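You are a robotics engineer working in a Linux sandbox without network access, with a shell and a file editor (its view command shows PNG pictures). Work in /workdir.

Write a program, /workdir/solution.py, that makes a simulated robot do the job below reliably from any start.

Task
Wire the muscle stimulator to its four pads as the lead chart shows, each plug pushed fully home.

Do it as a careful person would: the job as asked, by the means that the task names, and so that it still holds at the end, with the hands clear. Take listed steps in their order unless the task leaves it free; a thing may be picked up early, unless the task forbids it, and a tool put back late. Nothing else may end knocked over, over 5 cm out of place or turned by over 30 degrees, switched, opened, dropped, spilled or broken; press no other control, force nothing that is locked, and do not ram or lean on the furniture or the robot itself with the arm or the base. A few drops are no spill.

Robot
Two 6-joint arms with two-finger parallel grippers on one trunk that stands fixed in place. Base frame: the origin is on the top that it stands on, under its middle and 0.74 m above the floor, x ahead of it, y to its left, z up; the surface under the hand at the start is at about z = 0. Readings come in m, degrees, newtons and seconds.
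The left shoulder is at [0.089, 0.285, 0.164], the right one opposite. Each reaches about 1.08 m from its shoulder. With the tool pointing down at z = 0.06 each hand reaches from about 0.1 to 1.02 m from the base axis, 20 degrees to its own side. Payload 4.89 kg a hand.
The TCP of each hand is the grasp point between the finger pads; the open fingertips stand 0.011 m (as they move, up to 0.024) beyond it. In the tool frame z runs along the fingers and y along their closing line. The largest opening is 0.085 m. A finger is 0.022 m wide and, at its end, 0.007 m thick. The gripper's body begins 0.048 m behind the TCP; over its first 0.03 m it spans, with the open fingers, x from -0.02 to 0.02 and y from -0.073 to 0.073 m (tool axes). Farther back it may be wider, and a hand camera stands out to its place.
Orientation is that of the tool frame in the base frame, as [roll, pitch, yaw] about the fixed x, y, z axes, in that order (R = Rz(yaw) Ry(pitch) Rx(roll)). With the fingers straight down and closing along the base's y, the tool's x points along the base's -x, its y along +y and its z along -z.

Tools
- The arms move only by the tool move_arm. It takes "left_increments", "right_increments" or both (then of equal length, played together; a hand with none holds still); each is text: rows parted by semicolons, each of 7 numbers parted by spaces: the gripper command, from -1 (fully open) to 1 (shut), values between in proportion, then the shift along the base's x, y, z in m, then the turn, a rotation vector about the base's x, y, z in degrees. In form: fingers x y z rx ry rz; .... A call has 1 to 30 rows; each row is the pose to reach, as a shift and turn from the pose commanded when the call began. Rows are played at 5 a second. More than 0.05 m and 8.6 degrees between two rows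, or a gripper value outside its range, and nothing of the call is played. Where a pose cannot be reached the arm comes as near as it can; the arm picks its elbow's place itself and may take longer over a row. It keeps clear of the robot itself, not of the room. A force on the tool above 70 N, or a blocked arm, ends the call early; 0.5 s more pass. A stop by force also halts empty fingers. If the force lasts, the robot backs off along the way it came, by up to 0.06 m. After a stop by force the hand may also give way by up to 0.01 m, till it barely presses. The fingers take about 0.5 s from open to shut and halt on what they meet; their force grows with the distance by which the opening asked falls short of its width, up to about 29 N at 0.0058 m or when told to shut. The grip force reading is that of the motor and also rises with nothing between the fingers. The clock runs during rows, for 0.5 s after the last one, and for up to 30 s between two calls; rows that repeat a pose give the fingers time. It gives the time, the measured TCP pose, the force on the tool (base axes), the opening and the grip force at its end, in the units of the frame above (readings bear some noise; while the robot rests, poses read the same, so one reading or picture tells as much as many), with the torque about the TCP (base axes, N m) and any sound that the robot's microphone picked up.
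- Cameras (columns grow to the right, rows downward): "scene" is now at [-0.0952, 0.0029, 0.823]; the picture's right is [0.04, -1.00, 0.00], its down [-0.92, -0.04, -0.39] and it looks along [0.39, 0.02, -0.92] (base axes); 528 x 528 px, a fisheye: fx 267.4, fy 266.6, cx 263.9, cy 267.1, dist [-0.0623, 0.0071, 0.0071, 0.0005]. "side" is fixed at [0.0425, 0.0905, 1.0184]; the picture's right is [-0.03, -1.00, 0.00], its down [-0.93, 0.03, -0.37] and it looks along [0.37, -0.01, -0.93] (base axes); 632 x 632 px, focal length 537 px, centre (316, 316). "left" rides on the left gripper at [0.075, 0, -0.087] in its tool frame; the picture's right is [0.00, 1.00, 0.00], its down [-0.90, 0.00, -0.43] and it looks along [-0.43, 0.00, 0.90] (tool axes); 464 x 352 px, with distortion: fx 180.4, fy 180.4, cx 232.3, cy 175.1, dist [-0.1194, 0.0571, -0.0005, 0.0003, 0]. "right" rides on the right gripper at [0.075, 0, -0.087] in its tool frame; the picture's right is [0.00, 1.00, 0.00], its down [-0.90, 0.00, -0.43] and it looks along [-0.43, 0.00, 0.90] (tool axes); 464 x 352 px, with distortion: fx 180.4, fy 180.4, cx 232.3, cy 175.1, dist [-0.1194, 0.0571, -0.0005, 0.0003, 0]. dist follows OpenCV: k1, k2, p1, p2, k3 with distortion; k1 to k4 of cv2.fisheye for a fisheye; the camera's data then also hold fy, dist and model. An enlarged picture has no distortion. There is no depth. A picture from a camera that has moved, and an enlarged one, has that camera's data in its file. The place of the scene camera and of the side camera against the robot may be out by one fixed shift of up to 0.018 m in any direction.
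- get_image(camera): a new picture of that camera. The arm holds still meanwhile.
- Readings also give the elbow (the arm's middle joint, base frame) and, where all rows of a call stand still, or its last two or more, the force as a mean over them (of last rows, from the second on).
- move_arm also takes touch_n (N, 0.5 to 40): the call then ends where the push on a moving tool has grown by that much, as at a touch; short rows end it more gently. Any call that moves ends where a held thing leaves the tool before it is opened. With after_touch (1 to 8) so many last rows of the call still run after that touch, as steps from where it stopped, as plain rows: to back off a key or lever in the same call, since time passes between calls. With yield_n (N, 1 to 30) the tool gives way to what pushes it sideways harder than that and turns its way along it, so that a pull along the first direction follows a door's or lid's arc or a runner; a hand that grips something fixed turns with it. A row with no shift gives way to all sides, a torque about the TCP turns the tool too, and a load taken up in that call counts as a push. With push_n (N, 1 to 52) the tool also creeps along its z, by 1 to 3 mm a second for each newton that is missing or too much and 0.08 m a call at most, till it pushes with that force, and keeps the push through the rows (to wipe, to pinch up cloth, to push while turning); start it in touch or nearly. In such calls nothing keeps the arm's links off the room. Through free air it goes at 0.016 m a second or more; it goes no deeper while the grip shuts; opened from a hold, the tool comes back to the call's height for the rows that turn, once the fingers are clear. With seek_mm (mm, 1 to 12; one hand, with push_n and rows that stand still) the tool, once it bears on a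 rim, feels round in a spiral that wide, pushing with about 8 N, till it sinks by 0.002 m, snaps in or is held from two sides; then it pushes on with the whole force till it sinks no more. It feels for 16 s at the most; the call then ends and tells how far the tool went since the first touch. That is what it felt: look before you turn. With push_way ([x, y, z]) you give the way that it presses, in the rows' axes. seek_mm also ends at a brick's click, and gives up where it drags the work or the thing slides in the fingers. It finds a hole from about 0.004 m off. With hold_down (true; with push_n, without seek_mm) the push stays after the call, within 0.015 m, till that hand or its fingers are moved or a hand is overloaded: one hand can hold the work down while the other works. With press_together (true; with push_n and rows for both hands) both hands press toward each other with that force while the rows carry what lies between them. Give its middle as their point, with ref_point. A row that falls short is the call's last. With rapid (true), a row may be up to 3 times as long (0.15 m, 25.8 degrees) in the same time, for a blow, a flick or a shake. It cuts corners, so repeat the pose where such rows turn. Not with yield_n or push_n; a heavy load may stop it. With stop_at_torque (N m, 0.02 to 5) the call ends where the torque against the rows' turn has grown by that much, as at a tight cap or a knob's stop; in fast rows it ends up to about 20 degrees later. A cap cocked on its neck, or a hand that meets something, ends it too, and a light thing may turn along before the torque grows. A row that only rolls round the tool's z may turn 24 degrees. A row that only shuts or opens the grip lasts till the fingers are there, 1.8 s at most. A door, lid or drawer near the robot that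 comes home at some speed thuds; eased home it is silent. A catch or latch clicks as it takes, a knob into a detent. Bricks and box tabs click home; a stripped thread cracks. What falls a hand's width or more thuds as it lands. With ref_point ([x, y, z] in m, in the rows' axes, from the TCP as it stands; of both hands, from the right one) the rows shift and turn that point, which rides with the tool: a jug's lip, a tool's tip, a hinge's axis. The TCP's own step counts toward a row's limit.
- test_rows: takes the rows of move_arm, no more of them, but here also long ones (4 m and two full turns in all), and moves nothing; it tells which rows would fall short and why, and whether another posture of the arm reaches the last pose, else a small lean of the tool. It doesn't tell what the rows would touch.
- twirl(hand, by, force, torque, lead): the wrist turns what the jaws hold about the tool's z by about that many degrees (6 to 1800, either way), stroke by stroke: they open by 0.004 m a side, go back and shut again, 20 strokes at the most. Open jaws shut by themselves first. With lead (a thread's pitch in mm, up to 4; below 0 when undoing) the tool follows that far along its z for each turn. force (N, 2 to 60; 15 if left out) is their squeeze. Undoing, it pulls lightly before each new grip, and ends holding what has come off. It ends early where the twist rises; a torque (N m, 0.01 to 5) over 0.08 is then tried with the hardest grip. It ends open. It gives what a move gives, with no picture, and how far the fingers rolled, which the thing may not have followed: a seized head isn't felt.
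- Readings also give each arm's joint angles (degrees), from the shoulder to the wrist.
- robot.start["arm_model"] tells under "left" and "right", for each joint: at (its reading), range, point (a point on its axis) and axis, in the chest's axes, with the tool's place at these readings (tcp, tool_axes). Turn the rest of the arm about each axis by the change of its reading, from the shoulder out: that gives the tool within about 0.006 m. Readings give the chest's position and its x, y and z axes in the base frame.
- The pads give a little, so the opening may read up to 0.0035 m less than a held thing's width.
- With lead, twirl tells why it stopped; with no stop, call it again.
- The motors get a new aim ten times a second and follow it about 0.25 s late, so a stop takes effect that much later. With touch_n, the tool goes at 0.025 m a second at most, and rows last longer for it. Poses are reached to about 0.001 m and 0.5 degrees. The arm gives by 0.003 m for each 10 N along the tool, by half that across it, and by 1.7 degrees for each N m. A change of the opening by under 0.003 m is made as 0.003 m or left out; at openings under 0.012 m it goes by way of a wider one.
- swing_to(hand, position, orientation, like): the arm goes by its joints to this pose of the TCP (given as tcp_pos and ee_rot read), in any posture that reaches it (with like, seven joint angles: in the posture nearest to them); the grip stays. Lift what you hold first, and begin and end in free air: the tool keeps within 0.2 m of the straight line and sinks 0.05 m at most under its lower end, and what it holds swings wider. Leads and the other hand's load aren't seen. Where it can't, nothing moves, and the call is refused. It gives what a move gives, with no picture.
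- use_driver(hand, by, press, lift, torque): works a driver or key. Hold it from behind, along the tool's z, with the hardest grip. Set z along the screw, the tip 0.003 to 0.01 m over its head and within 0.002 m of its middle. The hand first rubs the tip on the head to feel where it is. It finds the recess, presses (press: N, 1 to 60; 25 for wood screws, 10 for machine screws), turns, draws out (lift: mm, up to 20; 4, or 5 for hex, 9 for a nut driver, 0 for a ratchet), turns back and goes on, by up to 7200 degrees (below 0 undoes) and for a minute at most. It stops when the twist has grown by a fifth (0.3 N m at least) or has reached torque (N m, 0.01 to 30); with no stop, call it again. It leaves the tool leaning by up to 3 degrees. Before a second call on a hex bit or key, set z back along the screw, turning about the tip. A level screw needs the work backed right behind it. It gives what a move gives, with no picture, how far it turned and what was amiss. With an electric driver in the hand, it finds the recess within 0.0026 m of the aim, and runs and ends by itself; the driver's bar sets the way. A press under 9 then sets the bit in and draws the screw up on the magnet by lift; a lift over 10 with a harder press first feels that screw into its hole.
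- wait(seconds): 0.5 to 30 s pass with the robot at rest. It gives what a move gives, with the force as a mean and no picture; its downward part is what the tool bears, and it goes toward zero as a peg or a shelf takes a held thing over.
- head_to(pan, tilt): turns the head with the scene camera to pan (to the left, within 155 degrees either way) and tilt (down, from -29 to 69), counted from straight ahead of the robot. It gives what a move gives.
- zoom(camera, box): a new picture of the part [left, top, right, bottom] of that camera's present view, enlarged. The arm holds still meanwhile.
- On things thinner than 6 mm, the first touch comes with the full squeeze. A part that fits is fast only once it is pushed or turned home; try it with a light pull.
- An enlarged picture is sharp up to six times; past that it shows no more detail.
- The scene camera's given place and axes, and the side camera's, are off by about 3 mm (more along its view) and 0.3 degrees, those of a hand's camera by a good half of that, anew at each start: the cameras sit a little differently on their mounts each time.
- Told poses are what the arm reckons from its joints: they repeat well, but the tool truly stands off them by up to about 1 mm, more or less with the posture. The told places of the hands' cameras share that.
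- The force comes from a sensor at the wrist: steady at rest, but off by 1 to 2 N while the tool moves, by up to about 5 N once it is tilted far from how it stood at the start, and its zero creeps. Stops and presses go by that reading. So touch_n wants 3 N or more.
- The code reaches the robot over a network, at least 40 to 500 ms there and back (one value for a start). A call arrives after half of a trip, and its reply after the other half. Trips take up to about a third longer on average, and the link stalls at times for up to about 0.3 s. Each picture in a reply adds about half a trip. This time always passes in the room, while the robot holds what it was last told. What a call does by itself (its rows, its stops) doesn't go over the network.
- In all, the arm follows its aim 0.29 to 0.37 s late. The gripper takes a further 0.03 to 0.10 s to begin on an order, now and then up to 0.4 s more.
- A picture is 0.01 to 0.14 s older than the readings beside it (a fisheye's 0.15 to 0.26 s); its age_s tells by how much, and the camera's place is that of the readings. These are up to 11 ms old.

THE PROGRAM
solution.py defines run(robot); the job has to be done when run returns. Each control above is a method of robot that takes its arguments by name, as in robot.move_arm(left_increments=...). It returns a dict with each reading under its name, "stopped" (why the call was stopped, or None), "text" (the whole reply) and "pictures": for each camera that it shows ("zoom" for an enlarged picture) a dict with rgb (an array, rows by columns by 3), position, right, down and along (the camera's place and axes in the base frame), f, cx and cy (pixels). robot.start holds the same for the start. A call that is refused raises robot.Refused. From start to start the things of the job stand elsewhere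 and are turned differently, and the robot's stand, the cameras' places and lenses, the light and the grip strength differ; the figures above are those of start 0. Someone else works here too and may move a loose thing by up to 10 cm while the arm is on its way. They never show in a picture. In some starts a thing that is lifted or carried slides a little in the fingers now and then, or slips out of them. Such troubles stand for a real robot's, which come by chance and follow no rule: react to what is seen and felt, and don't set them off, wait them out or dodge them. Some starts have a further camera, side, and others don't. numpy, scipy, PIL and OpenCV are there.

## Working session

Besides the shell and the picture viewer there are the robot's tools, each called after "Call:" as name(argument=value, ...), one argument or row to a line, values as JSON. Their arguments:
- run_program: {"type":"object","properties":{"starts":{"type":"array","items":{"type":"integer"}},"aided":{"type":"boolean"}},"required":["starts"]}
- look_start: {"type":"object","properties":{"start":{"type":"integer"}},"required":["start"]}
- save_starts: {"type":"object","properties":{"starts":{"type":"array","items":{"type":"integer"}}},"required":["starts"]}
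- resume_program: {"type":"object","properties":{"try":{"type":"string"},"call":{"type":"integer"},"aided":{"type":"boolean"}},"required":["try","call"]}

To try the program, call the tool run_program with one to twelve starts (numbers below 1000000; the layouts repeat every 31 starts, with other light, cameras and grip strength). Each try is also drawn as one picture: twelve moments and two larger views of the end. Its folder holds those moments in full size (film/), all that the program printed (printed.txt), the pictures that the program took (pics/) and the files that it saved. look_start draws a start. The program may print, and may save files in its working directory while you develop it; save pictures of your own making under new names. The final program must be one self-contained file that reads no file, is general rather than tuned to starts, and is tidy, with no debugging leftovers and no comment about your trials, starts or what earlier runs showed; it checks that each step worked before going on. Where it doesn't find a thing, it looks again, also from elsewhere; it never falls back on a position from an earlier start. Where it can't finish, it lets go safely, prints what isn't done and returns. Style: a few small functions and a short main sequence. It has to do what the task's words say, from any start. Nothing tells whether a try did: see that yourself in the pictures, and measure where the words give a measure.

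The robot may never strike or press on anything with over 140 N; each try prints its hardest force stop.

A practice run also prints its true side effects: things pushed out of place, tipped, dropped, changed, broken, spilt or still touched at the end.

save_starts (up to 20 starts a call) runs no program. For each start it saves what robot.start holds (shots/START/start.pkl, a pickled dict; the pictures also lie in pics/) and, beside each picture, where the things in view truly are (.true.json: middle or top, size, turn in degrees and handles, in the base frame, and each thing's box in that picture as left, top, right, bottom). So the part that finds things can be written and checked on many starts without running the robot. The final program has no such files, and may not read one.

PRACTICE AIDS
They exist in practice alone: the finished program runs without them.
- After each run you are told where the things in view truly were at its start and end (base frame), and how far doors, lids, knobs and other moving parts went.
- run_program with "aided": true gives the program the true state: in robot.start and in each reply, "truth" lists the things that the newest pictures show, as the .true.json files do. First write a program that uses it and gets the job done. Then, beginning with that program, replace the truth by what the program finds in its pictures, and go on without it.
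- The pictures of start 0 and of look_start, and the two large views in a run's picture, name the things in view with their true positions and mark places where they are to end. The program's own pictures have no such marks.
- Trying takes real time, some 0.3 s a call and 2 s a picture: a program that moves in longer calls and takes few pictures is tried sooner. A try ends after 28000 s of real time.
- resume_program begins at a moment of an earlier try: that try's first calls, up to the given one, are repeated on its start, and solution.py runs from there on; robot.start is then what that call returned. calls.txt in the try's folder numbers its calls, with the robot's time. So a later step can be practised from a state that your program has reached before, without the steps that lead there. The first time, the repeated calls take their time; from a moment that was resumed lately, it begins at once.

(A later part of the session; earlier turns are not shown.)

```bash
cd /workdir && cat src/p4_plugs.py
```

```text
# ---------------------------------------------------------------- taking a plug

GAPE, MOST_WINDING = 0.026, 240
LEANS = {'pad': (48, 42, 55, 36), 'output': (7, 16, -5, -12, -20)}


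def tool_axes(way, across, lean):
    """Tool axes with the fingers leaning from 'across' toward 'way', and the camera on that side."""
    way, side, across = plug_axes(way, across).T
    z = np.sin(np.radians(lean)) * way + np.cos(np.radians(lean)) * across
    return np.c_[np.cross(side, z), side, z]


def grasp_pose(spot, lean, behind, height):
    """TCP pose with the pads' lowest corner this far behind and above a spot."""
    R = tool_axes(heading(spot[3]), -UP, lean)
    corner = spot[:3] + height * UP - behind * heading(spot[3])
    return corner - R @ [-PAD_HALF * np.sign(lean), 0, FINGERTIP], R


def plug_grasp(plug, lean):
    """TCP pose that takes a lying plug by the rear part of its body."""
    rise, slope = PLUG_RADIUS - 0.0004, np.radians(abs(lean))
    span = min(rise / np.tan(slope), 2 * PAD_HALF * np.cos(slope)) - rise * np.tan(slope)
    return grasp_pose(plug, lean, 0.006 + max(-lean / 2000, 0) + np.sign(lean) * span / 2, 0.0004)


def planned_hold(lean):
    """The middle and the axis, in the tool frame, of a plug taken with this lean."""
    p, R = plug_grasp(np.zeros(4), lean)
    return (PLUG_RADIUS * UP - p) @ R, X @ R


def in_base(pose, hold):
    return pose[0] + pose[1] @ hold[0], pose[1] @ hold[1]


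def backed(pose, distance):
    return shifted(pose, -distance * pose[1][:, 2])


def grasp_room(scene, hand, colour, spot, grasp, opening, own):
    """The least gap round the hand as it comes down on a lead's spot, leaving out that lead within this half width."""
    gaps = [room(scene, hand, shifted(grasp, spot[2] * UP), backed(grasp, 0.045), backed(grasp, 0.09))]
    for other, marks in scene.marks.items():
        x, y, z = ((at_height(marks, spot[2] + 0.003) - grasp[0]) @ grasp[1]).T
        apart = np.max([abs(x) - PAD_HALF, abs(y) - opening / 2 - 0.007, z - FINGERTIP], 0)
        gaps.append(0.004 + 3 * apart[(abs(y) > own) | (other != colour)].min(initial=1))
    return min(gaps)


def plug_room(scene, lead, plug, hand, lean, own=0.011):
    """The room for taking a plug, also if it should prove to lie a little askew."""
    askew = [plug_grasp(plug + [0, 0, plug[2], twist], lean) for twist in (-12, 12)]
    return min(grasp_room(scene, hand, lead.colour, plug, plug_grasp(plug, lean), GAPE, own), 0.012 + room(scene, hand, *askew))


def usable_grips(scene, lead, end):
    """(cost, hand, lean of the fingers, spin at the hole) for each way in which this end can be put in, the best first."""
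    for least in (-0.001, -0.007, -0.014):
        grips = [(0.001 * rank + choice[1] + 0.005 * lead.grips_tried.count((end, hand, lean)), hand, lean,
                  spin(hand, entry_pose(planned_hold(lean), *scene.hole(lead, end), choice[0], 0)))
                 for hand, (rank, lean) in product(MIRROR, enumerate(LEANS[end]))
                 if (choice := choose_across(scene, lead, end, hand, planned_hold(lean), least))]
        if any(lead.grips_tried.count((end, *grip[1:3])) < 2 for grip in grips):
            break
    if not grips:
        raise Trouble(f'its {end} is out of reach')
    return sorted(grips)


def winding(plug, hand, lean, final):
    """How far the hand turns from taking a plug to this final spin; too far, and the cord winds round it."""
    return abs(spin(hand, plug_grasp(plug, lean)) - final)


def setbacks_at(lead, spot):
    return sum(near(spot, [other], 0.025) for other in lead.setbacks)


def lies_well(scene, lead):
    """Whether a loose lead lies near its pad, under nothing and with nothing tall in between."""
    marks, plugs, hole = scene.marks[lead.colour], np.array(scene.plugs[lead.colour]), scene.hole(lead, 'pad')[0]
    if len(plugs) < 2 or not (near(plugs, [hole], 0.47) & scene.by_the_board(plugs)).all():
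        return False
    tall = np.vstack([scene.clutter, footprint(scene.poses['output'], CASE)[:, :2]])
    return lead.moved or not (pinned_by(scene, lead) or near(np.linspace(marks[::10], hole[:2], 20), tall, 0.012).any())


def choose_plug(scene, lead, grips):
    """(plug, end, hand, lean) for the lead's next plug, such that a loose second one can be taken after it; or None."""
    plugs, (end, *later) = scene.plugs[lead.colour], grips
    if later and not lies_well(scene, lead):
        return None

    def gap(option):
        plug, _, hand, lean = option
        second = [max(plug_room(scene, lead, other, *grip[1:3], 1) for grip in grips['output'])
                  for other in plugs if other is not plug]
        return min([plug_room(scene, lead, plug, hand, lean)] + [max(gap, 0.003) if lead.moved else gap for gap in second])
    options = []
    for plug, (cost, hand, lean, final) in product(plugs, grips[end]):
        wound, setbacks = winding(plug, hand, lean, final), setbacks_at(lead, plug)
        if setbacks < 2 and wound < MOST_WINDING + 60 * (lead.tries >= 3):
            cost += distance_to(plug, [scene.hole(lead, end)[0]]) / 1000 + 0.004 * setbacks + max(wound - 140, 0) / 15000
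            options.append((cost, (plug, end, hand, lean)))
    return best_of(options, gap)


def sight(arm, colour, spot, z, finder):
    """Of the poses that the finder picks out in the hand camera's view, the one most like this spot."""
    step = 0.001
    xy = grid(spot[:2] - 0.06, spot[:2] + 0.06, step)
    view = top_view([arm.look(spot[:3] + z * UP, 2.2)], at_height(xy, spot[2] + z))
    found = [other + [0, 0, spot[2], 0]
             for other in finder(lead_mask(view, colour, step), xy, step, spot[3] + np.arange(-45, 46, 3))
             if near(other, [spot], 0.03)]
    if not found:
        raise Trouble(f'the {colour} lead is not where it was')
    return min(found, key=lambda other: np.linalg.norm(other[:2] - spot[:2]) + abs(other[3] - spot[3]) / 2000)


def come_down(arm, scene, grasp, leeway):
    """Lower the open fingers to a grasp; whatever lies beneath them may stop them short by this leeway."""
    if clearance(scene, arm.hand, grasp) < -0.012:
        raise Trouble('there is no room for the hand')
    arm.go(shifted(backed(grasp, 0.012), 0.01 * UP), 0.03)
    arm.play(straight(arm.told, grasp, 0.004), touch_n=6)
    if np.linalg.norm(arm.pose[0] - grasp[0]) > leeway:
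        raise Trouble('something lies in the way of the fingers')


def pick_plug(arm, scene, lead, plug, lean):
    """Pick a plug off the table; gives its middle and axis in the tool frame."""
    arm.opening = GAPE
    travel(arm, scene, backed(plug_grasp(plug, lean), 0.09))
    plug = sight(arm, lead.colour, plug, PLUG_RADIUS, find_plugs)
    come_down(arm, scene, plug_grasp(plug, lean), 0.0028)
    middle = plug[:3] + PLUG_RADIUS * UP
    pic = arm.look(middle, 4.5)
    middle, axis = fit_plug(pic, lead.colour, middle, heading(plug[3]), (0.003, 0.003, 0.003, 5, 3))
    if cord_beside(pic, middle - 0.002 * UP, axis, HUES, (0.008, 0.0125), 0.009):
        lead.setbacks.append(plug[:2])
        raise Trouble('a cord lies across its plug')
    if abs(ahead := (middle - plug[:3]) @ heading(plug[3])) > 0.0012:
        arm.play([shifted(arm.told, ahead * heading(plug[3]))])
    sag = turn(Y, 0.5 + lean / 20)  # The weight of the cord turns the plug a little in the fingers.
    hold = (middle - arm.pose[0]) @ arm.pose[1] * [1, 0, 1], sag @ unit(axis @ arm.pose[1] * [1, 0, 1])
    DEBUG.append(('hold', *hold))
    arm.take(scene.anchor(lead))
    arm.go(shifted(arm.told, 0.08 * UP), 0.02)
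    return check_hold(arm, lead.colour, hold)


def check_hold(arm, colour, hold):
    """How the plug sits in the fingers now."""
    if not 0.009 < arm.width < 0.0135:
        raise Trouble(f'the {colour} plug is not in the fingers')
    pic = arm.look(in_base(arm.pose, hold)[0] + 0.003 * arm.pose[1] @ hold[1], 4.5)
    middle, axis = in_base(arm.pose, hold)
    off = (fit_plug(pic, colour, middle, axis, (0.004, 0.003, 0.0002, 0.1, 0.1))[0] - middle) @ arm.pose[1]
    aside = hold[0][1] + off[1]
    aside += finger_middle(pic, shifted(arm.pose, aside * arm.pose[1][:, 1]), arm.width, 0.0008)
    DEBUG.append(('aside', round(float(hold[0][1] + off[1]) * 1e3, 2), round(float(aside) * 1e3, 2), round(float(off @ hold[1]) * 1e3, 1)))
    return hold[0] * [1, 0, 1] + aside * Y + off @ hold[1] * hold[1], hold[1]


def leaving(pose):
    """Two poses that take the open fingers off a lead: backward, then upward."""
    return backed(pose, 0.05), shifted(backed(pose, 0.05), 0.07 * UP)


def let_go(arm, opening=GAPE):
    arm.release(opening)
    clear, above = leaving(arm.told)
    arm.play(straight(arm.told, clear, 0.02) + straight(clear, above, 0.03))


# ---------------------------------------------------------------- plugging in

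MISSES = (0, 0), (0, 1.6), (0, -1.6), (1.5, 0), (-1.5, 0), (0, 3.2), (0, -3.2)


def entry_pose(hold, hole, way, across, depth):
    """TCP pose that puts the held pin's tip this deep into a hole, with the fingers leaning to 'across'."""
    R = plug_axes(way, across) @ plug_axes(hold[1], UP).T
    return hole + (depth - PIN - BODY / 2) * way - R @ hold[0], R


def viewpoints(hold, end, hole, way, across):
    """Poses on the way to a hole: to take in the whole thing, to aim, to come down from, and just before the hole."""
    pose = entry_pose(hold, hole, way, across, 0)
    if end == 'pad':
        return [(hole + 0.16 * UP - 0.05 * across, tool_axes(way, across, 62)),
                *(shifted(pose, z * UP) for z in (0.04, 0.025, 0.005))]
    return [shifted(pose, by) for by in (0.05 * way + 0.06 * UP - 0.08 * across, 0.025 * way + 0.068 * UP,
                                         0.046 * UP - 0.012 * way, -0.012 * way)]


def stretch(hand, pose):
    """The share of its length that the arm needs for a pose."""
    q = inverse(hand, pose)
    return 9 if q is None else np.cos(np.radians(q[2] / 2))


def can_bear(scene, hand, pose):
    """Whether the arm has room at a pose over the stimulator, also once it has come down and given way under its push."""
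    if clearance(scene, hand, pose, alone=True) < 0.004:
        return False
    sunk = forward(hand, inverse(hand, pose))[1] - [0, 0, 0.045, 0]
    return min(scene.gap_to(sunk), (sunk[:, 2] - sunk[:, 3]).min()) > 0.005


def brace_options(scene, hand):
    """Costs and poses for pressing on the stimulator with this hand, and the balls that then cover its arm."""
    if hand not in scene.braces:
        found = []
        for v, side, lean, yaw in product((-0.083, 0, 0.083), range(-120, 121, 20), (15, 35, 55, 68), (-90, 0, 90, 180)):
            R = turn(heading(side + 90), lean) @ tool_axes(heading(yaw), -UP, 0)
            pose = placed(scene.poses['output'], [0.025, v, CASE_TOP + 0.02]) - FINGERTIP * R[:, 2], R
            if stretch(hand, pose) < 0.97 and can_bear(scene, hand, pose):
                found.append((lean / 10000, pose, arm_balls(hand, inverse(hand, pose))))
        scene.braces[hand] = found
    return scene.braces[hand]


def arm_gaps(options, hand, poses):
    """For each of the other arm's options, the room that it leaves this one at these poses, also as it bears down."""
    if not options or any(inverse(hand, pose) is None for pose in poses):
        return np.array([-1])
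    theirs = np.array([balls for *_, balls in options])
    return np.min([arms_apart(arm_balls(hand, inverse(hand, pose)) + [0, 0, sunk, 0], theirs)
                   for pose in poses for sunk in (0, 0.025)], 0)


def fouls_case(scene, pose):
    """Whether the inner knuckles, which are wider than the fingers, would meet the stimulator's top edge."""
    case = scene.poses['output']
    u, v, height = ((hand_balls(pose, KNUCKLE_EDGES)[:, :3] - case[:3]) @ turn(UP, case[3])).T
    return (inside(u, v, CASE) & (height < CASE_TOP)).any()


def choose_across(scene, lead, end, hand, hold, least=-0.015):
    """The way that the fingers lean to at the hole, and its cost; None if they have no room there."""
    (hole, way), taken_at = scene.hole(lead, end), scene.arms[hand].taken_at
    if end == 'pad':
        options = [(abs(a - 90) / 30000, heading(a) * MIRROR[hand]) for a in range(-90, 270, 15)]
    else:
        options = [(a ** 2 / 400000, turn(way, a) @ -UP) for a in range(-55, 56, 5)]
    if end == 'pad' and taken_at is not None:
        options = [(cost + max(abs(spin(hand, entry_pose(hold, hole, way, across, 0)) - spin(hand, taken_at)) - 140, 0) / 15000,
                    across) for cost, across in options]

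    def gap(option):
        poses = [*viewpoints(hold, end, hole, way, option[0]), entry_pose(hold, hole, way, option[0], PIN)]
        if end in lead.seated:
            poses[2:4] = backed(poses[-1], 0.04), shifted(poses[-1], -lead.gaps[end] * way)
        if fouls_case(scene, poses[-1]):
            return -1
        free = min(room(scene, hand, *poses, *leaving(poses[-1]) * (end == 'pad')),
                   *((0.985 - stretch(hand, pose)) / 3 for pose in poses))
        if end == 'pad' or free < least:
            return free
        return min(free, arm_gaps(brace_options(scene, OTHER[hand]), hand, poses[-2:]).max() / 2)
    choice = best_of([(cost, (across, cost)) for cost, across in options], gap, 0.008, least)
    return choice and (choice[0], choice[1] + max(0.008 - gap(choice), 0))


def locate(scene, end, pic):
    """Find the board or the stimulator again in a picture; True if it is about where it was."""
    before = scene.poses[end]
    pose = find_flat([pic], end, before[:2] - 0.12, before[:2] + 0.12, before[3] + np.arange(-30, 31, 3), 0.3)
    if pose is None:
        raise Trouble(f'the {THINGS[end]} is not where it was')
    still = np.linalg.norm(pose[:2] - before[:2]) < 0.03 and abs(pose[3] - before[3]) < 10
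    scene.poses[end] = fit_flat(pic, end, pose) if still else pose
    scene.map_obstacles()
    return still


def carry(arm, scene, lead, end, hold):
    """Bring the held plug over its hole and find the thing again there; gives the way the fingers lean to."""
    for _ in range(3):
        choice = choose_across(scene, lead, end, arm.hand, hold)
        if choice is None:
            raise Trouble('there is no room to put its plug in')
        goal, via = viewpoints(hold, end, *scene.hole(lead, end), choice[0])[0], []
        if arm.anchor is not None and np.linalg.norm(goal[0] - arm.told[0]) > 0.2:
            tops = [(at_height(arm.anchor[:2], z), goal[1]) for z in (0.38, 0.34, 0.3, 0.26, 0.22)]
            via = [top for top in tops if clearance(scene, arm.hand, top) > 0][:1]
        travel(arm, scene, goal, via, 0.035)
        if locate(scene, end, arm.look(placed(scene.poses[end], 0.04 * UP), 1.25)):
            better = choose_across(scene, lead, end, arm.hand, hold) if end == 'output' else None
            return (better if better and better[0] @ choice[0] > 0.9 else choice)[0]
    raise Trouble(f'the {THINGS[end]} does not keep still')


def depth_of(arm, hold, hole, way):
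    middle, axis = in_base(arm.pose, hold)
    return (middle + (BODY / 2 + PIN) * axis - hole) @ way


def take_aim(arm, scene, lead, end, hold, across):
    """Measure the thing from close by; gives its hole and the way in."""
    hole, way = scene.hole(lead, end)
    arm.go(viewpoints(hold, end, hole, way, across)[1], 0.03)
    middle = hole if end == 'pad' else placed(scene.poses[end], [0.01, 0, CASE_TOP])
    scene.poses[end] = fit_flat(arm.look(middle, 2 if end == 'pad' else 1.5), end, scene.poses[end])
    return scene.hole(lead, end)


def brace(scene, lead, hand, way):
    """Set the other hand over the stimulator, clear of this one; gives the force that it has to press with.

    The farther it stands beside the line of the push, the harder it has to press.
    """
    arm, at = scene.arms[OTHER[hand]], scene.arms[hand].pose
    options, braces = [], brace_options(scene, arm.hand)
    for (cost, pose, _), gap in zip(braces, arm_gaps(braces, hand, [at, shifted(at, 0.01 * way)])):
        aside = abs(np.cross(backed(pose, -FINGERTIP)[0] - at[0], way)[2])
        tried = sum(angle_of(pose[1] @ R.T) < 35 for R in lead.braces_tried)
        options.append((cost + aside ** 2 + 0.01 * tried, (pose, gap, aside)))
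    for _ in range(4):
        choice = best_of(options, lambda option: min(option[1], 0.015 + clearance(scene, arm.hand, backed(option[0], 0.06))),
                         0.025, -0.012)
        if choice is None:
            break
        arm.opening = 0.012
        try:
            travel(arm, scene, backed(choice[0], 0.06))
        except Trouble:
            options = [pair for pair in options if angle_of(pair[1][0][1] @ choice[0][1].T) > 35]
            continue
        arm.bracing = True
        lead.braces_tried.append(choice[0][1])
        arm.play(straight(arm.told, choice[0], 0.02))
        return min(32 + 130 * choice[2], 50)
    raise Trouble('there is no room to hold the stimulator')


def bear_down(arm, force, against=None):
    """Press on the stimulator's top and keep pressing; the arm is springy, so it leans against a push that is to come."""
    press = {'push_n': force, 'push_way': [0, 0, -1], 'hold_down': True}
    arm.play([arm.told] * 8, **press)
    for attempt in range(6):
        lacking = np.zeros(3) if against is None else 12 * against - arm.force * [1, 1, 0]
        if arm.force[2] < force / 2:
            arm.play([arm.told] * 8, **press)
        elif np.linalg.norm(lacking) > 3 and attempt < 4:
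            arm.play([shifted(arm.told, -0.0003 * lacking * share) for share in (0.5, 1, 1, 1)], **press)
        else:
            return
    raise Trouble(f'the {arm.hand} hand does not bear on the stimulator')


def ease_off(arm):
    """Take the hand off the stimulator; the arm has given way by as much as it pressed."""
    arm.play(straight(arm.told, shifted(arm.told, (0.0006 * max(arm.force[2], 0) + 0.004) * UP), 0.01))
    arm.play(straight(arm.told, backed(arm.told, 0.06), 0.03))
    arm.bracing = False


def cord_in_gap(arm, hold, hole):
    """Whether a cord lies between a held plug and the pad below it, as thick in the picture as it would be there."""
    pic, step = arm.look(hole + 0.008 * UP, 4), 0.0002
    middle, axis = in_base(arm.pose, hold)
    gap = (hole - middle) @ axis - BODY / 2
    v, w = np.moveaxis(grid((-0.014, -0.008), (0.014, gap + 0.008), step), -1, 0)
    view = top_view([pic], hole + v[..., None] * arm.pose[1][:, 1] + w[..., None] * UP)
    for colour in HUES:
        mask = cv2.morphologyEx(np.uint8(tint(view, colour) > 0.4), cv2.MORPH_CLOSE, disc(0.0012, step))
        thick, bulky = (cv2.morphologyEx(mask, cv2.MORPH_OPEN, disc(width, step)) for width in (0.0024, 0.0046))
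        cord = (thick > cv2.dilate(bulky, disc(0.002, step))) & inside(v, w, (-0.0065, 0.0065, 0, gap - 0.001))
        DEBUG.append(('gap', colour, round(cord.sum() * step ** 2 * 1e6, 1)))
        if cord.sum() * step ** 2 > 7e-6:
            return True
    return False


def shed_cords(arm, scene, hold, hole, across):
    """Bring the pin down to a pad with no cord under the plug: where one gets there, sweep in from a side instead."""
    low = entry_pose(hold, hole, -UP, across, -0.0015)
    sides = [0.032 * turn(UP, a) @ across for a in (90, 0, -90, 180)]
    for side in [side for side in sides if room(scene, arm.hand, shifted(low, side)) > -0.003][:3]:
        if not cord_in_gap(arm, hold, hole):
            return
        beyond = -0.7 * side * (room(scene, arm.hand, shifted(low, -0.7 * side)) > -0.003)
        corners = [arm.told] + [shifted(low, by) for by in (0.05 * UP, 0.05 * UP + side, side, beyond, 0.003 * UP)]
        arm.follow(through(corners, 0.0125))


def duck_under(scene, hand, above, before, way, wide):
    """Corners of a way down to an output, a little back, that passes under cords hanging from the top.

    The wide way is farther back and toward the board.
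    """
    side = np.sign(scene.poses['pad'][1] - scene.poses['output'][1]) * np.cross(UP, way)
    for back, aside in product(np.linspace(0.042 if wide else 0.012, 0, 7), (0.014 * wide, 0)):
        high, low = (shifted(pose, aside * side - back * way) for pose in (above, before))
        if room(scene, hand, high, low, between(low, before, 0.5)) > min(room(scene, hand, before), 0.004):
            DEBUG.append(('duck', back, aside))
            return [shifted(high, 0.025 * UP), low, before]
    return [above, before]


def find_hole(arm, hold, hole, way, across, force):
    """Try the pin lightly at and round the aim; True once it enters."""
    for miss in MISSES:
        aim = hole + plug_axes(way, across)[:, 1:] @ miss / 1000
        arm.follow([entry_pose(hold, aim, way, across, -0.0025)])
        arm.play(straight(arm.told, entry_pose(hold, aim, way, across, 0.007), 0.001), touch_n=force)
        DEBUG.append(('peck', miss, round(float(depth_of(arm, hold, hole, way)) * 1e3, 1), hold))
        if depth_of(arm, hold, hole, way) > 0.0027:
            return True
        arm.follow([entry_pose(hold, aim, way, across, -0.005)])
    return False


def push(arm, hold, hole, way, force):
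    left = max(PIN - depth_of(arm, hold, hole, way), 0.002)
    arm.play(straight(arm.told, shifted(arm.told, (left + 0.009) * way), 0.0016), touch_n=force)
    if abs(arm.force @ way) > 6:
        arm.play([shifted(arm.pose, -0.0005 * way)])


def push_home(scene, lead, arm, end, hold, hole, way):
    """Push the entered plug till it snaps home; where it binds, a new grip lets it set itself straight."""
    helper = scene.arms[OTHER[arm.hand]]
    weight = brace(scene, lead, arm.hand, way) if end == 'output' else 0
    for again, force in enumerate((17, 25, 32)):
        if again:
            arm.grip(0.017)
            arm.grip(0)
        if weight:
            bear_down(helper, weight, way)
        push(arm, hold, hole, way, force)
        if end == 'pad' and depth_of(arm, hold, hole, way) < 0.0065:
            raise Trouble(f'the {lead.colour} plug stands beside its hole')
        DEBUG.append(('pushed', round(float(depth_of(arm, hold, hole, way)) * 1e3, 1), (in_base(arm.pose, hold)[0] + BODY / 2 * in_base(arm.pose, hold)[1] - hole) @ plug_axes(way, arm.pose[1][:, 2]) * 1e3))
        if 'snap' in arm.heard:
            lead.snapped.add(end)
            lead.gaps.pop(end, None)
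            if depth_of(arm, hold, hole, way) > PIN - 0.001:
                break
    if weight:
        ease_off(helper)
        retire(helper, scene)


def approach(arm, scene, end, hold, hole, way, across, again):
    """Bring the held plug before its hole; gives the corners of the way that it came."""
    corners = viewpoints(hold, end, hole, way, across)[2:]
    if end == 'output':
        ducked = duck_under(scene, arm.hand, *corners, way, again)
        if arm.play(through([arm.told, *ducked], 0.02)):
            return ducked
    arm.follow(through([arm.told, *corners], 0.03))
    if end == 'pad':
        shed_cords(arm, scene, hold, hole, across)
    return corners


def leave_output(arm, corners):
    """Let go of a plug in its output and go back the way that the hand came, so that no cord catches on it."""
    arm.release(GAPE)
    arm.play(through([arm.told, *(backed(pose, 0.016) for pose in [arm.told, *corners[::-1]])], 0.02))


def plug_in(scene, lead, plug, end, hand, lean):
    """Pick up a plug and put it into this end's hole. A plug that does not snap into an output is drawn out again once."""
    arm = scene.arms[hand]
    lead.grips_tried.append((end, hand, lean))
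    hold = pick_plug(arm, scene, lead, plug, lean)
    across = carry(arm, scene, lead, end, hold)
    lead.moved = True
    for again, force in enumerate((6, 9)):
        hole, way = take_aim(arm, scene, lead, end, hold, across)
        hold = check_hold(arm, lead.colour, hold)
        corners = approach(arm, scene, end, hold, hole, way, across, again)
        if find_hole(arm, hold, hole, way, across, force):
            lead.seated.add(end)
            arm.docked = end == 'output'
            push_home(scene, lead, arm, end, hold, hole, way)
            if end in lead.snapped or end == 'pad' or again:
                lead.tries = 0
                return let_go(arm) if end == 'pad' else leave_output(arm, corners)
            arm.go(corners[-1], 0.003)
            arm.docked = False
            lead.seated.remove(end)
        arm.follow(through([arm.told, *corners[::-1]], 0.025))
    raise Trouble(f'the {lead.colour} plug does not enter its hole')


def push_again(scene, lead, end):
    """Take hold of a plug that stands out of its hole, and push it home."""
    _, hand, lean, _ = usable_grips(scene, lead, end)[0]
    arm, hold = scene.arms[hand], planned_hold(lean)
    arm.opening = GAPE
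    lead.grips_tried.append((end, hand, lean))
    lead.setbacks.append(scene.hole(lead, end)[0][:2])
    across = carry(arm, scene, lead, end, hold)
    hole, way = take_aim(arm, scene, lead, end, hold, across)
    grasp = entry_pose(hold, hole, way, across, PIN - lead.gaps[end])
    arm.go(backed(grasp, 0.04), 0.03)
    arm.go(grasp, 0.005, touch_n=8)
    arm.grip(0)
    if not 0.009 < arm.width < 0.0165:
        raise Trouble(f'the {lead.colour} plug is not in the fingers')
    push_home(scene, lead, arm, end, hold, hole, way)
    let_go(arm)
```

```bash
cd /workdir && cat src/p5_cords.py src/p6_main.py
```

```text
# ---------------------------------------------------------------- moving things out of the way

PINCH, GYRATION = 0.02, 0.075
FEET = [(SHOULDER * mirror * [1, 1, 0], 0.075) for mirror in MIRROR.values()] + [(0.02 * X, 0.045)]


def pinch_pose(spot, flip, lean, height=0.0):
    return grasp_pose(spot + [0, 0, 0, flip], lean, 0, height)


def is_plug(scene, lead, spot):
    return any(spot is plug for plug in scene.plugs[lead.colour])


def tip_pose(case, hand, stance, height):
    """TCP pose with one tip of the shut fingers this high over the stimulator's end on this hand's side."""
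    side, (twist, lean, roll) = -MIRROR[hand][1], stance
    inward = heading(case[3] - side * 90)
    R = turn(inward, roll) @ turn(np.cross(inward, UP), lean) @ tool_axes(heading(case[3] + twist), -UP, 0)
    tip = R @ [-PAD_HALF * np.sign(R[2, 0].round(2)), -0.007 * np.sign(R[2, 1]), FINGERTIP]
    return placed(case, [0, side * (CASE[3] - 0.01), CASE_TOP + height]) - tip, R


def tip_options(scene, hand):
    """Costs and stances for tipping the stimulator with this hand, and the balls that then cover its arm."""
    found = []
    for stance in product((0, 180), (20, 35, 50), (0, -25, 25)):
        pose = tip_pose(scene.poses['output'], hand, stance, 0.02)
        if can_bear(scene, hand, pose) and clearance(scene, hand, shifted(pose, 0.08 * UP), alone=True) > 0.002:
            found.append(((stance[1] + abs(stance[2])) / 5000, stance, arm_balls(hand, inverse(hand, pose))))
    return found


def lifting(hand, grasp, height=0.35):
    """Poses that draw the fingers back from a pinch, then raise them upright and clear of the arm's own base."""
    clear, top, base = backed(grasp, 0.09), at_height(grasp[0][:2], height), SHOULDER * MIRROR[hand]
    top[0] = max(top[0], base[0] + np.sqrt(max(0.27 ** 2 - (top[1] - base[1]) ** 2, 0)))
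    upright = tool_axes(np.cross(UP, grasp[1][:, 1]), -UP, 0)
    return straight(grasp, clear, 0.03) + straight(clear, (top, upright), 0.03)


def pinches(scene, lead, places, onward, tipper=None):
    """Unlike ways (hand, spot, stance, note) of taking a lead at one of the (cost, spot, note) places, the best first.

    The hand also needs room at the poses that onward gives for it. If a hand has to tip the stimulator meanwhile,
    the other one takes the lead and leaves it room.
    """
    hands, tips = ([OTHER[tipper]], tip_options(scene, tipper)) if tipper else (MIRROR, [])
    stances = list(product((0, 180), (0, -20, 20), (0, -20, 20, -35, 35)))
    options = [(cost + (abs(lean) + abs(twist)) / 4000 + 0.004 * (spot[1] * MIRROR[hand][1] > 0.15)
                + 0.02 * setbacks_at(lead, spot), (hand, spot, (flip + twist, lean), note))
               for (cost, spot, note), hand, (flip, twist, lean) in product(places, hands, stances)]

    def gap(option):
        hand, spot, stance, note = option
        grasp, widths = pinch_pose(spot, *stance), (GAPE, 0.011) if is_plug(scene, lead, spot) else (PINCH, 0.006)
        least = grasp_room(scene, hand, lead.colour, spot, grasp, *widths)
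        if least <= -0.002:
            return least
        poses = onward(hand, grasp, note)
        return min(least, room(scene, hand, *poses), 0.008 + arm_gaps(tips, hand, [grasp, *poses]).max() if tipper else 1)

    def alike(a, b):
        return a[0] == b[0] and near(a[1], [b[1]], 0.04) and heading(a[1][3] + a[2][0]) @ heading(b[1][3] + b[2][0]) > 0
    while choice := best_of(options, gap, least=-0.002):
        yield choice
        options = [pair for pair in options if not alike(pair[1], choice)]


def pinch(arm, scene, lead, spot, stance):
    """Take a lead between the fingertips."""
    arm.opening = GAPE if is_plug(scene, lead, spot) else PINCH
    travel(arm, scene, backed(pinch_pose(spot, *stance), 0.09))
    if is_plug(scene, lead, spot):
        spot = sight(arm, lead.colour, spot, PLUG_RADIUS, partial(find_plugs, least=0.45))
    else:
        spot = sight(arm, lead.colour, spot, 0.0015, partial(find_cord, apart=0.003))
    come_down(arm, scene, pinch_pose(spot, *stance, -0.001), 0.0105)
    middle, others = spot[:3] + 0.003 * UP, [colour for colour in HUES if colour != lead.colour]
    if cord_beside(arm.look(middle, 4.5), middle, heading(spot[3] + stance[0]), others, (0, arm.opening / 2), 0.018):
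        raise Trouble('another cord lies between the fingers')
    arm.take(scene.anchor(lead))
    if not 0.0012 < arm.width < 0.0135:
        raise Trouble('it is not in the fingers')
    arm.play([shifted(arm.told, 0.005 * UP)])


def pinned_by(scene, lead):
    """The end ('pad', 'output') whose thing may stand on the cord of a lead that lies as it was found; or None."""
    if lead.moved or lead.seated:
        return None
    hidden = scene.cover('output')
    onward = [(spot[:3] + t * heading(spot[3]))[:2] for spot in scene.cords[lead.colour] if near(spot, hidden, 0.025)
              for t in np.linspace(-0.12, 0.12, 25)]
    marks, case = scene.marks[lead.colour], hidden if lead.snags else footprint(scene.poses['output'], CASE)
    if near(np.vstack([marks, *onward]), case, 0.008).any():
        return 'output'
    return 'pad' if near(marks, footprint(scene.poses['pad'], BOARD), 0.008).any() else None


def must_go(scene, lead):
    """Whether a loose lead lies under something, or where the hands need room before the outputs."""
    before = footprint(scene.poses['output'], (-0.18, -0.05, -0.11, 0.11))
    return bool(pinned_by(scene, lead)) or not lead.seated and near(scene.marks[lead.colour], before, 0.005).sum() > 50


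def along_cord(start, spots, longest, limit):
    """The length of the shortest chain of links, each about in line with the cord, from a start to each spot."""
    poses = np.array([start, *spots])
    links = poses[:, None, :2] - poses[:, :2]
    lengths = np.linalg.norm(links, axis=-1)
    askew = abs(links[..., 0] * np.cos(np.radians(poses[:, 3])) + links[..., 1] * np.sin(np.radians(poses[:, 3]))) < 0.75 * lengths
    askew[0] &= np.isfinite(start[3])
    return dijkstra(lengths * ~(askew | askew.T) * (lengths < longest), indices=0, limit=limit)[1:]


def loose_end_places(scene, lead):
    """(cost, spot, hang) for lifting a half-wired lead; hang is the most cord that can lie beyond the spot."""
    spots, plugs, anchor = scene.cords[lead.colour], scene.plugs[lead.colour], scene.anchor(lead)
    runs = 0.85 * along_cord(np.r_[scene.shadow(anchor), 0, np.nan], spots, 0.1, CORD)
    hangs = CORD - np.where(np.isfinite(runs), runs, distance_to(np.reshape(spots, (-1, 4)), [anchor]))
    for plug in plugs:
        hangs = np.minimum(hangs, 0.02 + along_cord(np.r_[placed(plug, -0.02 * X), plug[3]], spots, 0.032, 0.14))
    return [(0, plug, 0) for plug in plugs] + [(0.01 + hang / 6, spot, hang) for spot, hang in zip(spots, hangs) if hang < 0.3]


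def lift_places(scene, lead, pinned):
    """(cost, spot, hang) for lifting a loose lead: mid-cord, but close to a plug if it has to be drawn from under something."""
    marks, plugs = scene.marks[lead.colour], scene.plugs[lead.colour]
    ends, places = [placed(plug, 0.005 * X)[:2] for plug in plugs] or [marks[marks[:, 0].argmin()]], []
    for spot in scene.cords[lead.colour] + plugs:
        hang = min(distance_to(spot, ends), CORD / 2)
        if not pinned:
            places.append(((CORD / 2 - hang) / 5, spot, hang))
        elif hang < 0.13:
            places.append(((abs(hang - 0.04) + abs(spot[1] - scene.poses[pinned][1])) / 5, spot, hang))
    return places


def free_places(scene, lead, length, farthest):
    """(cost, place) pairs: free places for the plugs of a lead whose cord is laid out along the place's heading."""
    hard = np.vstack([scene.clutter] + [ring(foot, radius, 24)[0][:, :2] for foot, radius in FEET]
                     + [footprint(scene.poses[end], box)[:, :2] for end, (box, _) in SHAPES.items()])
    soft = np.vstack([marks for colour, marks in scene.marks.items() if colour != lead.colour])
    xy = grid((0.14, -0.34), (0.56, 0.9), 0.025).reshape(-1, 2)
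    yaws = np.arange(-180, 180, 15) if lead.seated else np.arange(-120, 121, 15)
    hole, costs = scene.hole(lead, next(iter(lead.seated), 'pad'))[0][:2], []
    far = np.linalg.norm(xy - hole, axis=1)
    detour = np.where((far < farthest) & (scene.by_the_board(xy) | bool(lead.seated)), 0, 0.15 if must_go(scene, lead) else np.inf)
    for yaw in yaws:
        if lead.seated:  # The cord should run on toward its seated end, and not double back over the plug.
            course = (1 - unit(hole - xy) @ heading(yaw)[:2]) / 30 + np.maximum(0.27 - far, 0) / 6
        else:
            course = np.maximum(far - 0.25, 0) / 10 + abs(yaw) / 30000
        line = xy[:, None] + np.linspace(-0.035, length + 0.02, 10)[:, None] * heading(yaw)[:2]
        gaps = [distance_to(line, points, 0.1) for points in (hard, soft)]
        plugs, cord = np.minimum(*gaps)[:, :3].min(1), gaps[0].min(1)
        surveyed = inside(line[..., 0], line[..., 1], (0.07, 0.64, -0.46, min(scene.wall, 1) - 0.05)).all(1)
        costs.append(np.where((plugs > 0.025) & (cord > 0.015) & surveyed, detour, np.inf)
                     + np.maximum(0.075 - plugs, 0) + np.maximum(0.06 - cord, 0) / 2
                     + np.maximum(0.04 - gaps[1], 0).mean(1) / 3 + course)
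    return sorted([(row[k], np.r_[spot, 0, yaws[k]]) for spot, row in zip(xy, np.transpose(costs))
                   for k in row.argsort()[:7:2] if row[k] < np.inf], key=lambda pair: pair[0])


def takeable(scene, place, grips):
    """The share of the plugs that one of these grips could take, of those that come to lie about at this place."""
    plugs = [place + [*aside * heading(place[3] + 90), 180 + twist]
             for aside, twist in ((-0.03, -33), (0.03, -16), (0, 0), (-0.03, 16), (0.03, 33))]
    return np.mean([any(winding(plug, hand, lean, final) < MOST_WINDING - 10
                        and all(clearance(scene, hand, backed(plug_grasp(plug, lean), back)) > 0.003 for back in (0, 0.09))
                        for _, hand, lean, final in grips) for plug in plugs])


def landings(scene, lead, grips, start, places):
    """(cost, place) pairs: of the free places, some good ones near the start where the lead's plugs could be taken."""
    found = []
    for cost, place in places:
        if len(found) > 40 and cost > sorted(pair[0] for pair in found)[20]:
            break
        shares = np.array([takeable(scene, place, choices) for choices in grips.values()])
        tried = sum(near(place, [other], 0.06) and heading(place[3]) @ heading(other[3]) > 0.85 for other in lead.landings)
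        if shares[0]:
            found.append((cost + 0.06 * (1 - shares).sum() + 0.03 * tried + distance_to(place, [start]) / 60, place))
    return found


def laying(drop):
    """The hand's way, from the place where a hanging plug is set down, that lays out the cord above it."""
    if drop < 0.35:
        return np.array([[0, 0, drop + 0.04], [drop + 0.02, 0, 0.034 if drop else 0.028]])
    return np.array([[0, 0.03, drop + 0.04], [0.22, 0.03, drop - 0.18], [0.22, -0.03, drop - 0.23], [CORD - drop, -0.03, 0.036]])


def leashed(poses, anchor, reach):
    """The poses, each drawn toward the anchor, if there is one, till it is within this reach."""
    if anchor is None:
        return poses
    return [(anchor + (p - anchor) * min(reach / np.linalg.norm(p - anchor), 1), R) for p, R in poses]


def plan_carry(scene, lead, grips, hand, spot, stance, hang):
    """A place where a pinched lead's plugs can be taken, how high to lift it, and poses that lay it out there; or None."""
    grasp, anchor, reach = pinch_pose(spot, *stance), scene.anchor(lead), CORD - hang - 0.04
    drop = min(hang, 0.14) if lead.seated else CORD - hang
    tops = leashed([lifting(hand, grasp, z)[-1] for z in (min(drop + 0.21, 0.62), min(drop + 0.15, 0.54), 0.35)], anchor, reach)
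    top, steps = next((pose for pose in tops if clearance(scene, hand, pose) > 0), tops[-1]), laying(drop)
    plug = min(scene.plugs[lead.colour], key=lambda plug: distance_to(spot, [plug]), default=None)
    if plug is None or hang > 0.15:
        sides = {90: 0, -90: 0}
    else:
        ahead = heading(plug[3]) if plug is spot else plug[:3] - spot[:3]
        facing = 180 * int(ahead @ heading(spot[3] + stance[0]) > 0)
        sides = {facing: 0} if hang < 0.02 else {facing: 0, facing - 45: 0.003, facing + 45: 0.003, 90: 0.01, -90: 0.01}

    def corners(place, side):
        R = tool_axes(heading(place[3] + side), -UP, 0)
        return leashed([(p, R) for p in placed(place, [[*steps[0, :2], min(top[0][2], 0.54)], *steps])], anchor, reach)

    def poses(option):
        return [pose for a, b in zip([top, *corners(*option)], corners(*option)) for pose in straight(a, b, 0.025)]
    farthest = np.sqrt(max(reach ** 2 - drop ** 2, 0.22 ** 2)) if lead.seated else 1
    places = (pair for pair in free_places(scene, lead, steps[:, 0].max(), min(farthest, 0.42))
              if any(room(scene, hand, *corners(pair[1], side)) > 0.002 for side in sides))
    choice = best_of([(cost + sides[side] + abs((place[3] + side - spot[3] - stance[0] + 180) % 360 - 180) / 30000, (place, side))
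                      for cost, place in landings(scene, lead, grips, spot, places) for side in sides],
                     lambda option: room(scene, hand, *poses(option)[::-2]))
    DEBUG.append(('landing', hand, spot, stance, hang, choice))
    return choice and (choice[0], top[0][2], poses(choice))


def plan_move(scene, lead, grips):
    """(hand, spot, stance, hang, place, height, poses) for carrying a lead to where its loose plugs can be taken."""
    marks, pinned, anchor = scene.marks[lead.colour], pinned_by(scene, lead), scene.anchor(lead)
    if not len(marks):
        raise Trouble('it is not in view')
    places = loose_end_places(scene, lead) if lead.seated else lift_places(scene, lead, pinned)
    tipper = 'right' if marks[:, 1].mean() > scene.poses['output'][1] else 'left'

    def onward(hand, grasp, hang):
        return leashed(lifting(hand, grasp, 0.25 if lead.seated else 0.35)[::-3], anchor, CORD - hang)
    for choice in islice(pinches(scene, lead, places, onward, tipper if pinned == 'output' else None), 5):
        if carrying := plan_carry(scene, lead, grips, *choice):
            return *choice, *carrying
    raise Trouble('there is no room to move it')


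def tip_up(arm, scene, stroke):
    """Bear on the stimulator's end on this arm's side and draw it outward, so that its other end comes up."""
    options, lifter = tip_options(scene, arm.hand), scene.arms[OTHER[arm.hand]]
    gaps = arm_gaps(options, lifter.hand, [lifter.pose, *lifting(lifter.hand, lifter.pose)[::-3]])
    choice = best_of([(cost, (stance, gap)) for (cost, stance, _), gap in zip(options, gaps)], lambda option: option[1],
                     least=-0.012)
    if choice is None:
        raise Trouble('there is no room to tip the stimulator off it')
    arm.opening = 0
    travel(arm, scene, tip_pose(scene.poses['output'], arm.hand, choice[0], 0.1), least=-0.012)
    with suppress(Trouble):  # The other hand may hide it.
        locate(scene, 'output', arm.look(placed(scene.poses['output'], 0.04 * UP), 1.25))
    arm.bracing, drag = True, -stroke * MIRROR[arm.hand][1] * heading(scene.poses['output'][3] + 90)
    arm.go(tip_pose(scene.poses['output'], arm.hand, choice[0], 0.02), 0.02)
    bear_down(arm, 52)
    arm.play(straight(arm.told, shifted(arm.told, drag), 0.002))
    return drag


def move_lead(scene, lead, hand, spot, stance, hang, place, height, path):
    """Lift a lead, feeling whether it snags, and carry it to where its plugs can be taken."""
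    arm, helper, tries = scene.arms[hand], scene.arms[OTHER[hand]], min(lead.snags, 2)
    pinned = pinned_by(scene, lead) == 'output'
    pinch(arm, scene, lead, spot, stance)
    drag = tip_up(helper, scene, 0.02 + 0.003 * tries) if pinned else None
    feel = {'touch_n': 5 + tries} if pinned or tries or lead.seated or is_plug(scene, lead, spot) else {}
    free = arm.play(leashed(lifting(hand, arm.told, height), arm.anchor, CORD - hang), 6, **feel)
    if not free:
        lead.snags += 1
        arm.play(straight(arm.told, shifted(arm.taken_at, 0.015 * UP), 0.02), touch_n=6)
        let_go(arm, GAPE)
    if pinned:
        helper.play(straight(helper.told, shifted(helper.told, -0.75 * drag), 0.002))
        ease_off(helper)
        retire(helper, scene)
    if not free:
        raise Trouble('it does not come up freely')
    arm.follow(straight(arm.told, path[0], 0.025) + path[1:], **feel if lead.seated and hang else {})
    lead.moved = True
    lead.landings.append(place)
    let_go(arm, GAPE)


def foot_touched(scene, lead):
    """The foot of the robot that a lead lies against or very close to, or None."""
    for foot, radius in FEET:
        if near(scene.marks[lead.colour], scene.shadow(np.linspace(foot, foot + 0.1 * UP, 6)), radius + 0.022).sum() > 5:
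            return foot
    return None


def choose_tug(scene, lead):
    """(hand, spot, stance, step) for drawing a lead's cord away from the robot's foot, and not away from its pad."""
    foot, marks, pad = foot_touched(scene, lead), scene.marks[lead.colour], scene.hole(lead, 'pad')[0]
    closest, places = marks[distance_to(marks, [foot]).argmin()], []
    for spot, veer, length in product(scene.cords[lead.colour], (0, -30, 30, -60, 60), (0.13, 0.1, 0.07)):
        step = length * turn(UP, veer) @ unit(spot[:3] - foot) + 0.015 * UP
        before, after = distance_to(np.array([spot[:3], spot[:3] + step]), [pad])
        if near(spot, [closest], 0.17) and before > max(after - 0.03, 0.1):
            places.append((distance_to(spot, [closest]) / 5 + abs(veer) / 10000 + (0.13 - length) / 5, spot, step))
    for choice in pinches(scene, lead, places, lambda _, grasp, step: [shifted(grasp, share * step) for share in (0.5, 1)]):
        return choice
    raise Trouble('there is no room to take it')


def tug_cord(scene, lead, hand, spot, stance, step):
    """Draw a wired cord aside till it is taut, gently enough to leave its plugs in."""
    arm = scene.arms[hand]
    pinch(arm, scene, lead, spot, stance)
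    arm.play(straight(arm.told, shifted(arm.told, step), 0.005), 30, touch_n=4)
    let_go(arm, PINCH)


def slid(case, aside, stroke):
    """Where a push on the stimulator's front, this far left of its middle, takes it."""
    turning = -stroke * aside / (GYRATION ** 2 + aside ** 2)
    return case + np.r_[(stroke + turning * aside) * heading(case[3]), np.degrees(turning)]


def plan_slide(scene):
    """(hand, pose, stroke) for sliding the stimulator back a little, if no hand fits between it and the robot.

    The push is beside its middle, so that its outer end, which has nothing behind it, goes farthest.
    """
    case, options = scene.poses['output'], []
    way, blockers = heading(case[3]), np.vstack([scene.clutter, footprint(scene.poses['pad'], BOARD)[:, :2]])
    wanted = 0.245 - distance_to(placed(case, SOCKETS), [foot for foot, _ in FEET]).min()
    for aside in np.array([0.02, 0.04, 0.055]) * np.sign(case[1] - scene.poses['pad'][1]):
        ends = {stroke: slid(case, aside, stroke) for stroke in np.linspace(0.02, 0.06, 9) if wanted > max(stroke, 0.024)}
        strokes = [stroke for stroke, end in ends.items() if near(end, [scene.first.poses['output']], 0.043)
                   and not near(footprint(end, CASE), blockers, 0.003).any()]
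        for stroke, hand, lean, tilt, before in product(strokes[-1:], MIRROR, (12, 7), range(-70, 71, 10), (0.03, 0.016)):
            R = tool_axes(way, turn(way, tilt) @ -UP, lean)
            pose = placed(case, [CASE[0] - before, aside, 0.042]) - R @ [PAD_HALF, 0, FINGERTIP], R
            cost = abs(tilt) / 20000 + abs(abs(aside) - 0.035) / 5 - lean / 3000 - (before + stroke) / 3
            options.append((cost, (hand, pose, stroke)))
    return best_of(options, lambda option: room(scene, option[0], option[1], backed(option[1], 0.06)), least=-0.005)


def slide_back(scene, _, hand, pose, stroke):
    """Feel for the stimulator's front with shut fingers, and push it back by this stroke."""
    arm, way = scene.arms[hand], heading(scene.poses['output'][3])
    arm.opening = 0
    travel(arm, scene, backed(pose, 0.06), least=-0.01)
    arm.go(pose, 0.02, touch_n=6)
    arm.play(straight(arm.told, shifted(arm.told, 0.06 * way), 0.003), touch_n=4)
    if 'force' not in (arm.stopped or ''):
        raise Trouble('the stimulator is not where it was')
    arm.go(shifted(arm.told, (stroke + 0.002) * (way + 0.1 * UP)), 0.003, touch_n=35)


# ---------------------------------------------------------------- the job

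MOST_STEPS, MOST_TUGS = 60, 4


def open_work(scene):
    """The leads that are not wired or lie against the robot, the most urgent first.

    The pads nearer the stimulator come first, so that no cord arches over a pad that is still empty.
    """
    def urgency(lead):
        marks = scene.marks[lead.colour]
        return (lead.tries // 5, not lead.seated, not must_go(scene, lead),
                -PADS[lead.pad, 1], not len(marks) or not scene.by_the_board(marks.mean(0)), lead.output)
    return sorted([lead for lead in scene.leads
                   if lead.undone() or lead.tugs < MOST_TUGS and foot_touched(scene, lead) is not None], key=urgency)


def plan_step(scene, lead):
    """What to do next for a lead: the place that is concerned, the action and its further arguments."""
    if not lead.undone():
        lead.tugs += 1
        choice = choose_tug(scene, lead)
        return choice[1], tug_cord, choice
    case, loose = scene.poses['output'], [end for end in THINGS if end not in lead.seated]
    for end in lead.undone():
        if end in lead.seated and setbacks_at(lead, scene.hole(lead, end)[0]) < 4:
            return scene.hole(lead, end)[0], push_again, [end]
    if not loose:
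        raise Trouble('its plug does not go home')
    if not setbacks_at(lead, case) and (choice := plan_slide(scene)):
        return case, slide_back, choice
    grips = {end: usable_grips(scene, lead, end) for end in loose}
    if choice := choose_plug(scene, lead, grips):
        return choice[0], plug_in, choice
    choice = plan_move(scene, lead, grips)
    return choice[1], move_lead, choice


def put_back(arm, scene):
    arm.play(straight(arm.told, shifted(arm.told, 0.03 * UP), 0.02))
    travel(arm, scene, shifted(arm.taken_at, 0.04 * UP), step=0.03)
    arm.play(straight(arm.told, shifted(arm.taken_at, 0.003 * UP), 0.005), touch_n=6)


def withdraw(scene):
    """Put back what a hand still holds, lift the hands clear and park both arms."""
    arms = sorted(scene.arms.values(), key=lambda arm: not arm.bracing)
    for arm in arms:
        if arm.taken_at is not None and arm.width > 0.001 and not arm.docked:
            with suppress(Trouble):
                put_back(arm, scene)
        if arm.bracing:
            ease_off(arm)
        elif arm.opening == 0 or arm.pose[0][2] < 0.1:
            let_go(arm)
    for arm in arms + arms:
        if abs(arm.q - PARK).max() > 3:
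            with suppress(Trouble):
                retire(arm, scene)


def calibrate(head, scene):
    """Correct the hand cameras' places by the fingers, and the head camera's by where a hand camera sees the board."""
    for arm in scene.arms.values():
        arm.lens_shift -= finger_middle(arm.look(arm.pose[0], 3), arm.pose, arm.width, 0.007)
        DEBUG.append(('lens', arm.lens_shift))
    head.calibrated, lead = True, scene.leads[0]
    _, hand, lean, _ = usable_grips(scene, lead, 'pad')[0]
    try:
        carry(scene.arms[hand], scene, lead, 'pad', planned_hold(lean))
    finally:
        withdraw(scene)
    board = scene.poses['pad']
    if locate(scene, 'pad', head.look(footprint(board, 1.25 * np.array(BOARD)))):
        head.correct(at_height(board[:2], 0) - scene.poses['pad'][:3])
        DEBUG.append(('shift', head.shift))


def take_step(scene):
    """Do one step for the most urgent lead that allows one."""
    for lead in open_work(scene):
        try:
            place, action, arguments = plan_step(scene, lead)
        except Trouble as trouble:
            print(f'{lead.colour} lead: {trouble}')
            continue
        DEBUG.append(('state', {l.colour: list(l.seated) for l in scene.leads}))
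        DEBUG.append(('work', lead.colour, lead.undone(), action.__name__, place, arguments[1:] if action is plug_in else arguments[2:] if action in (slide_back, tug_cord) else ''))
        lead.tries += 1
        try:
            action(scene, lead, *arguments)
        except Trouble as trouble:
            print(f'{lead.colour} lead: {trouble}')
            lead.setbacks.append(place[:2])
        return withdraw(scene)
    raise Trouble('no lead can be worked on')


def clear_the_view(arms):
    """Raise the arms that are not parked, then swing them to where they park."""
    arms = [arm for arm in arms.values() if abs(arm.q - PARK).max() > 3]
    for arm in arms:
        arm.opening = GAPE
        arm.play(swung(arm.hand, arm.q, np.r_[arm.q[0], PARK[1:]], 0.045))
    for arm in arms:
        arm.play(swung(arm.hand, arm.q, PARK, 0.045))


def report(leads):
    """Print what is left undone."""
    ends = [f'the {lead.colour} lead into {f"pad {lead.letter}" if end == "pad" else f"output {lead.output + 1}"}'
            for lead in leads for end in lead.undone()]
    print('Not done:', ', '.join(ends) or ('a cord still lies against the robot' if leads else 'none of the wiring'))


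def run(robot):
    arms, head, leads = {hand: Arm(robot, hand) for hand in MIRROR}, Head(robot), []
    pans = [0, 15, -15, 30, 0, 8]
    head.aim(pans.pop(0))
    for _ in range(MOST_STEPS):
        try:
            clear_the_view(arms)
            leads = leads or read_wiring(head)
            scene = survey(head, arms, leads)
            if not head.calibrated:
                calibrate(head, scene)
            elif open_work(scene):
                take_step(scene)
            else:
                return
        except Trouble as trouble:
            print(trouble)
            if not pans:
                break
            head.aim(pans.pop(0))
    report(leads)
```

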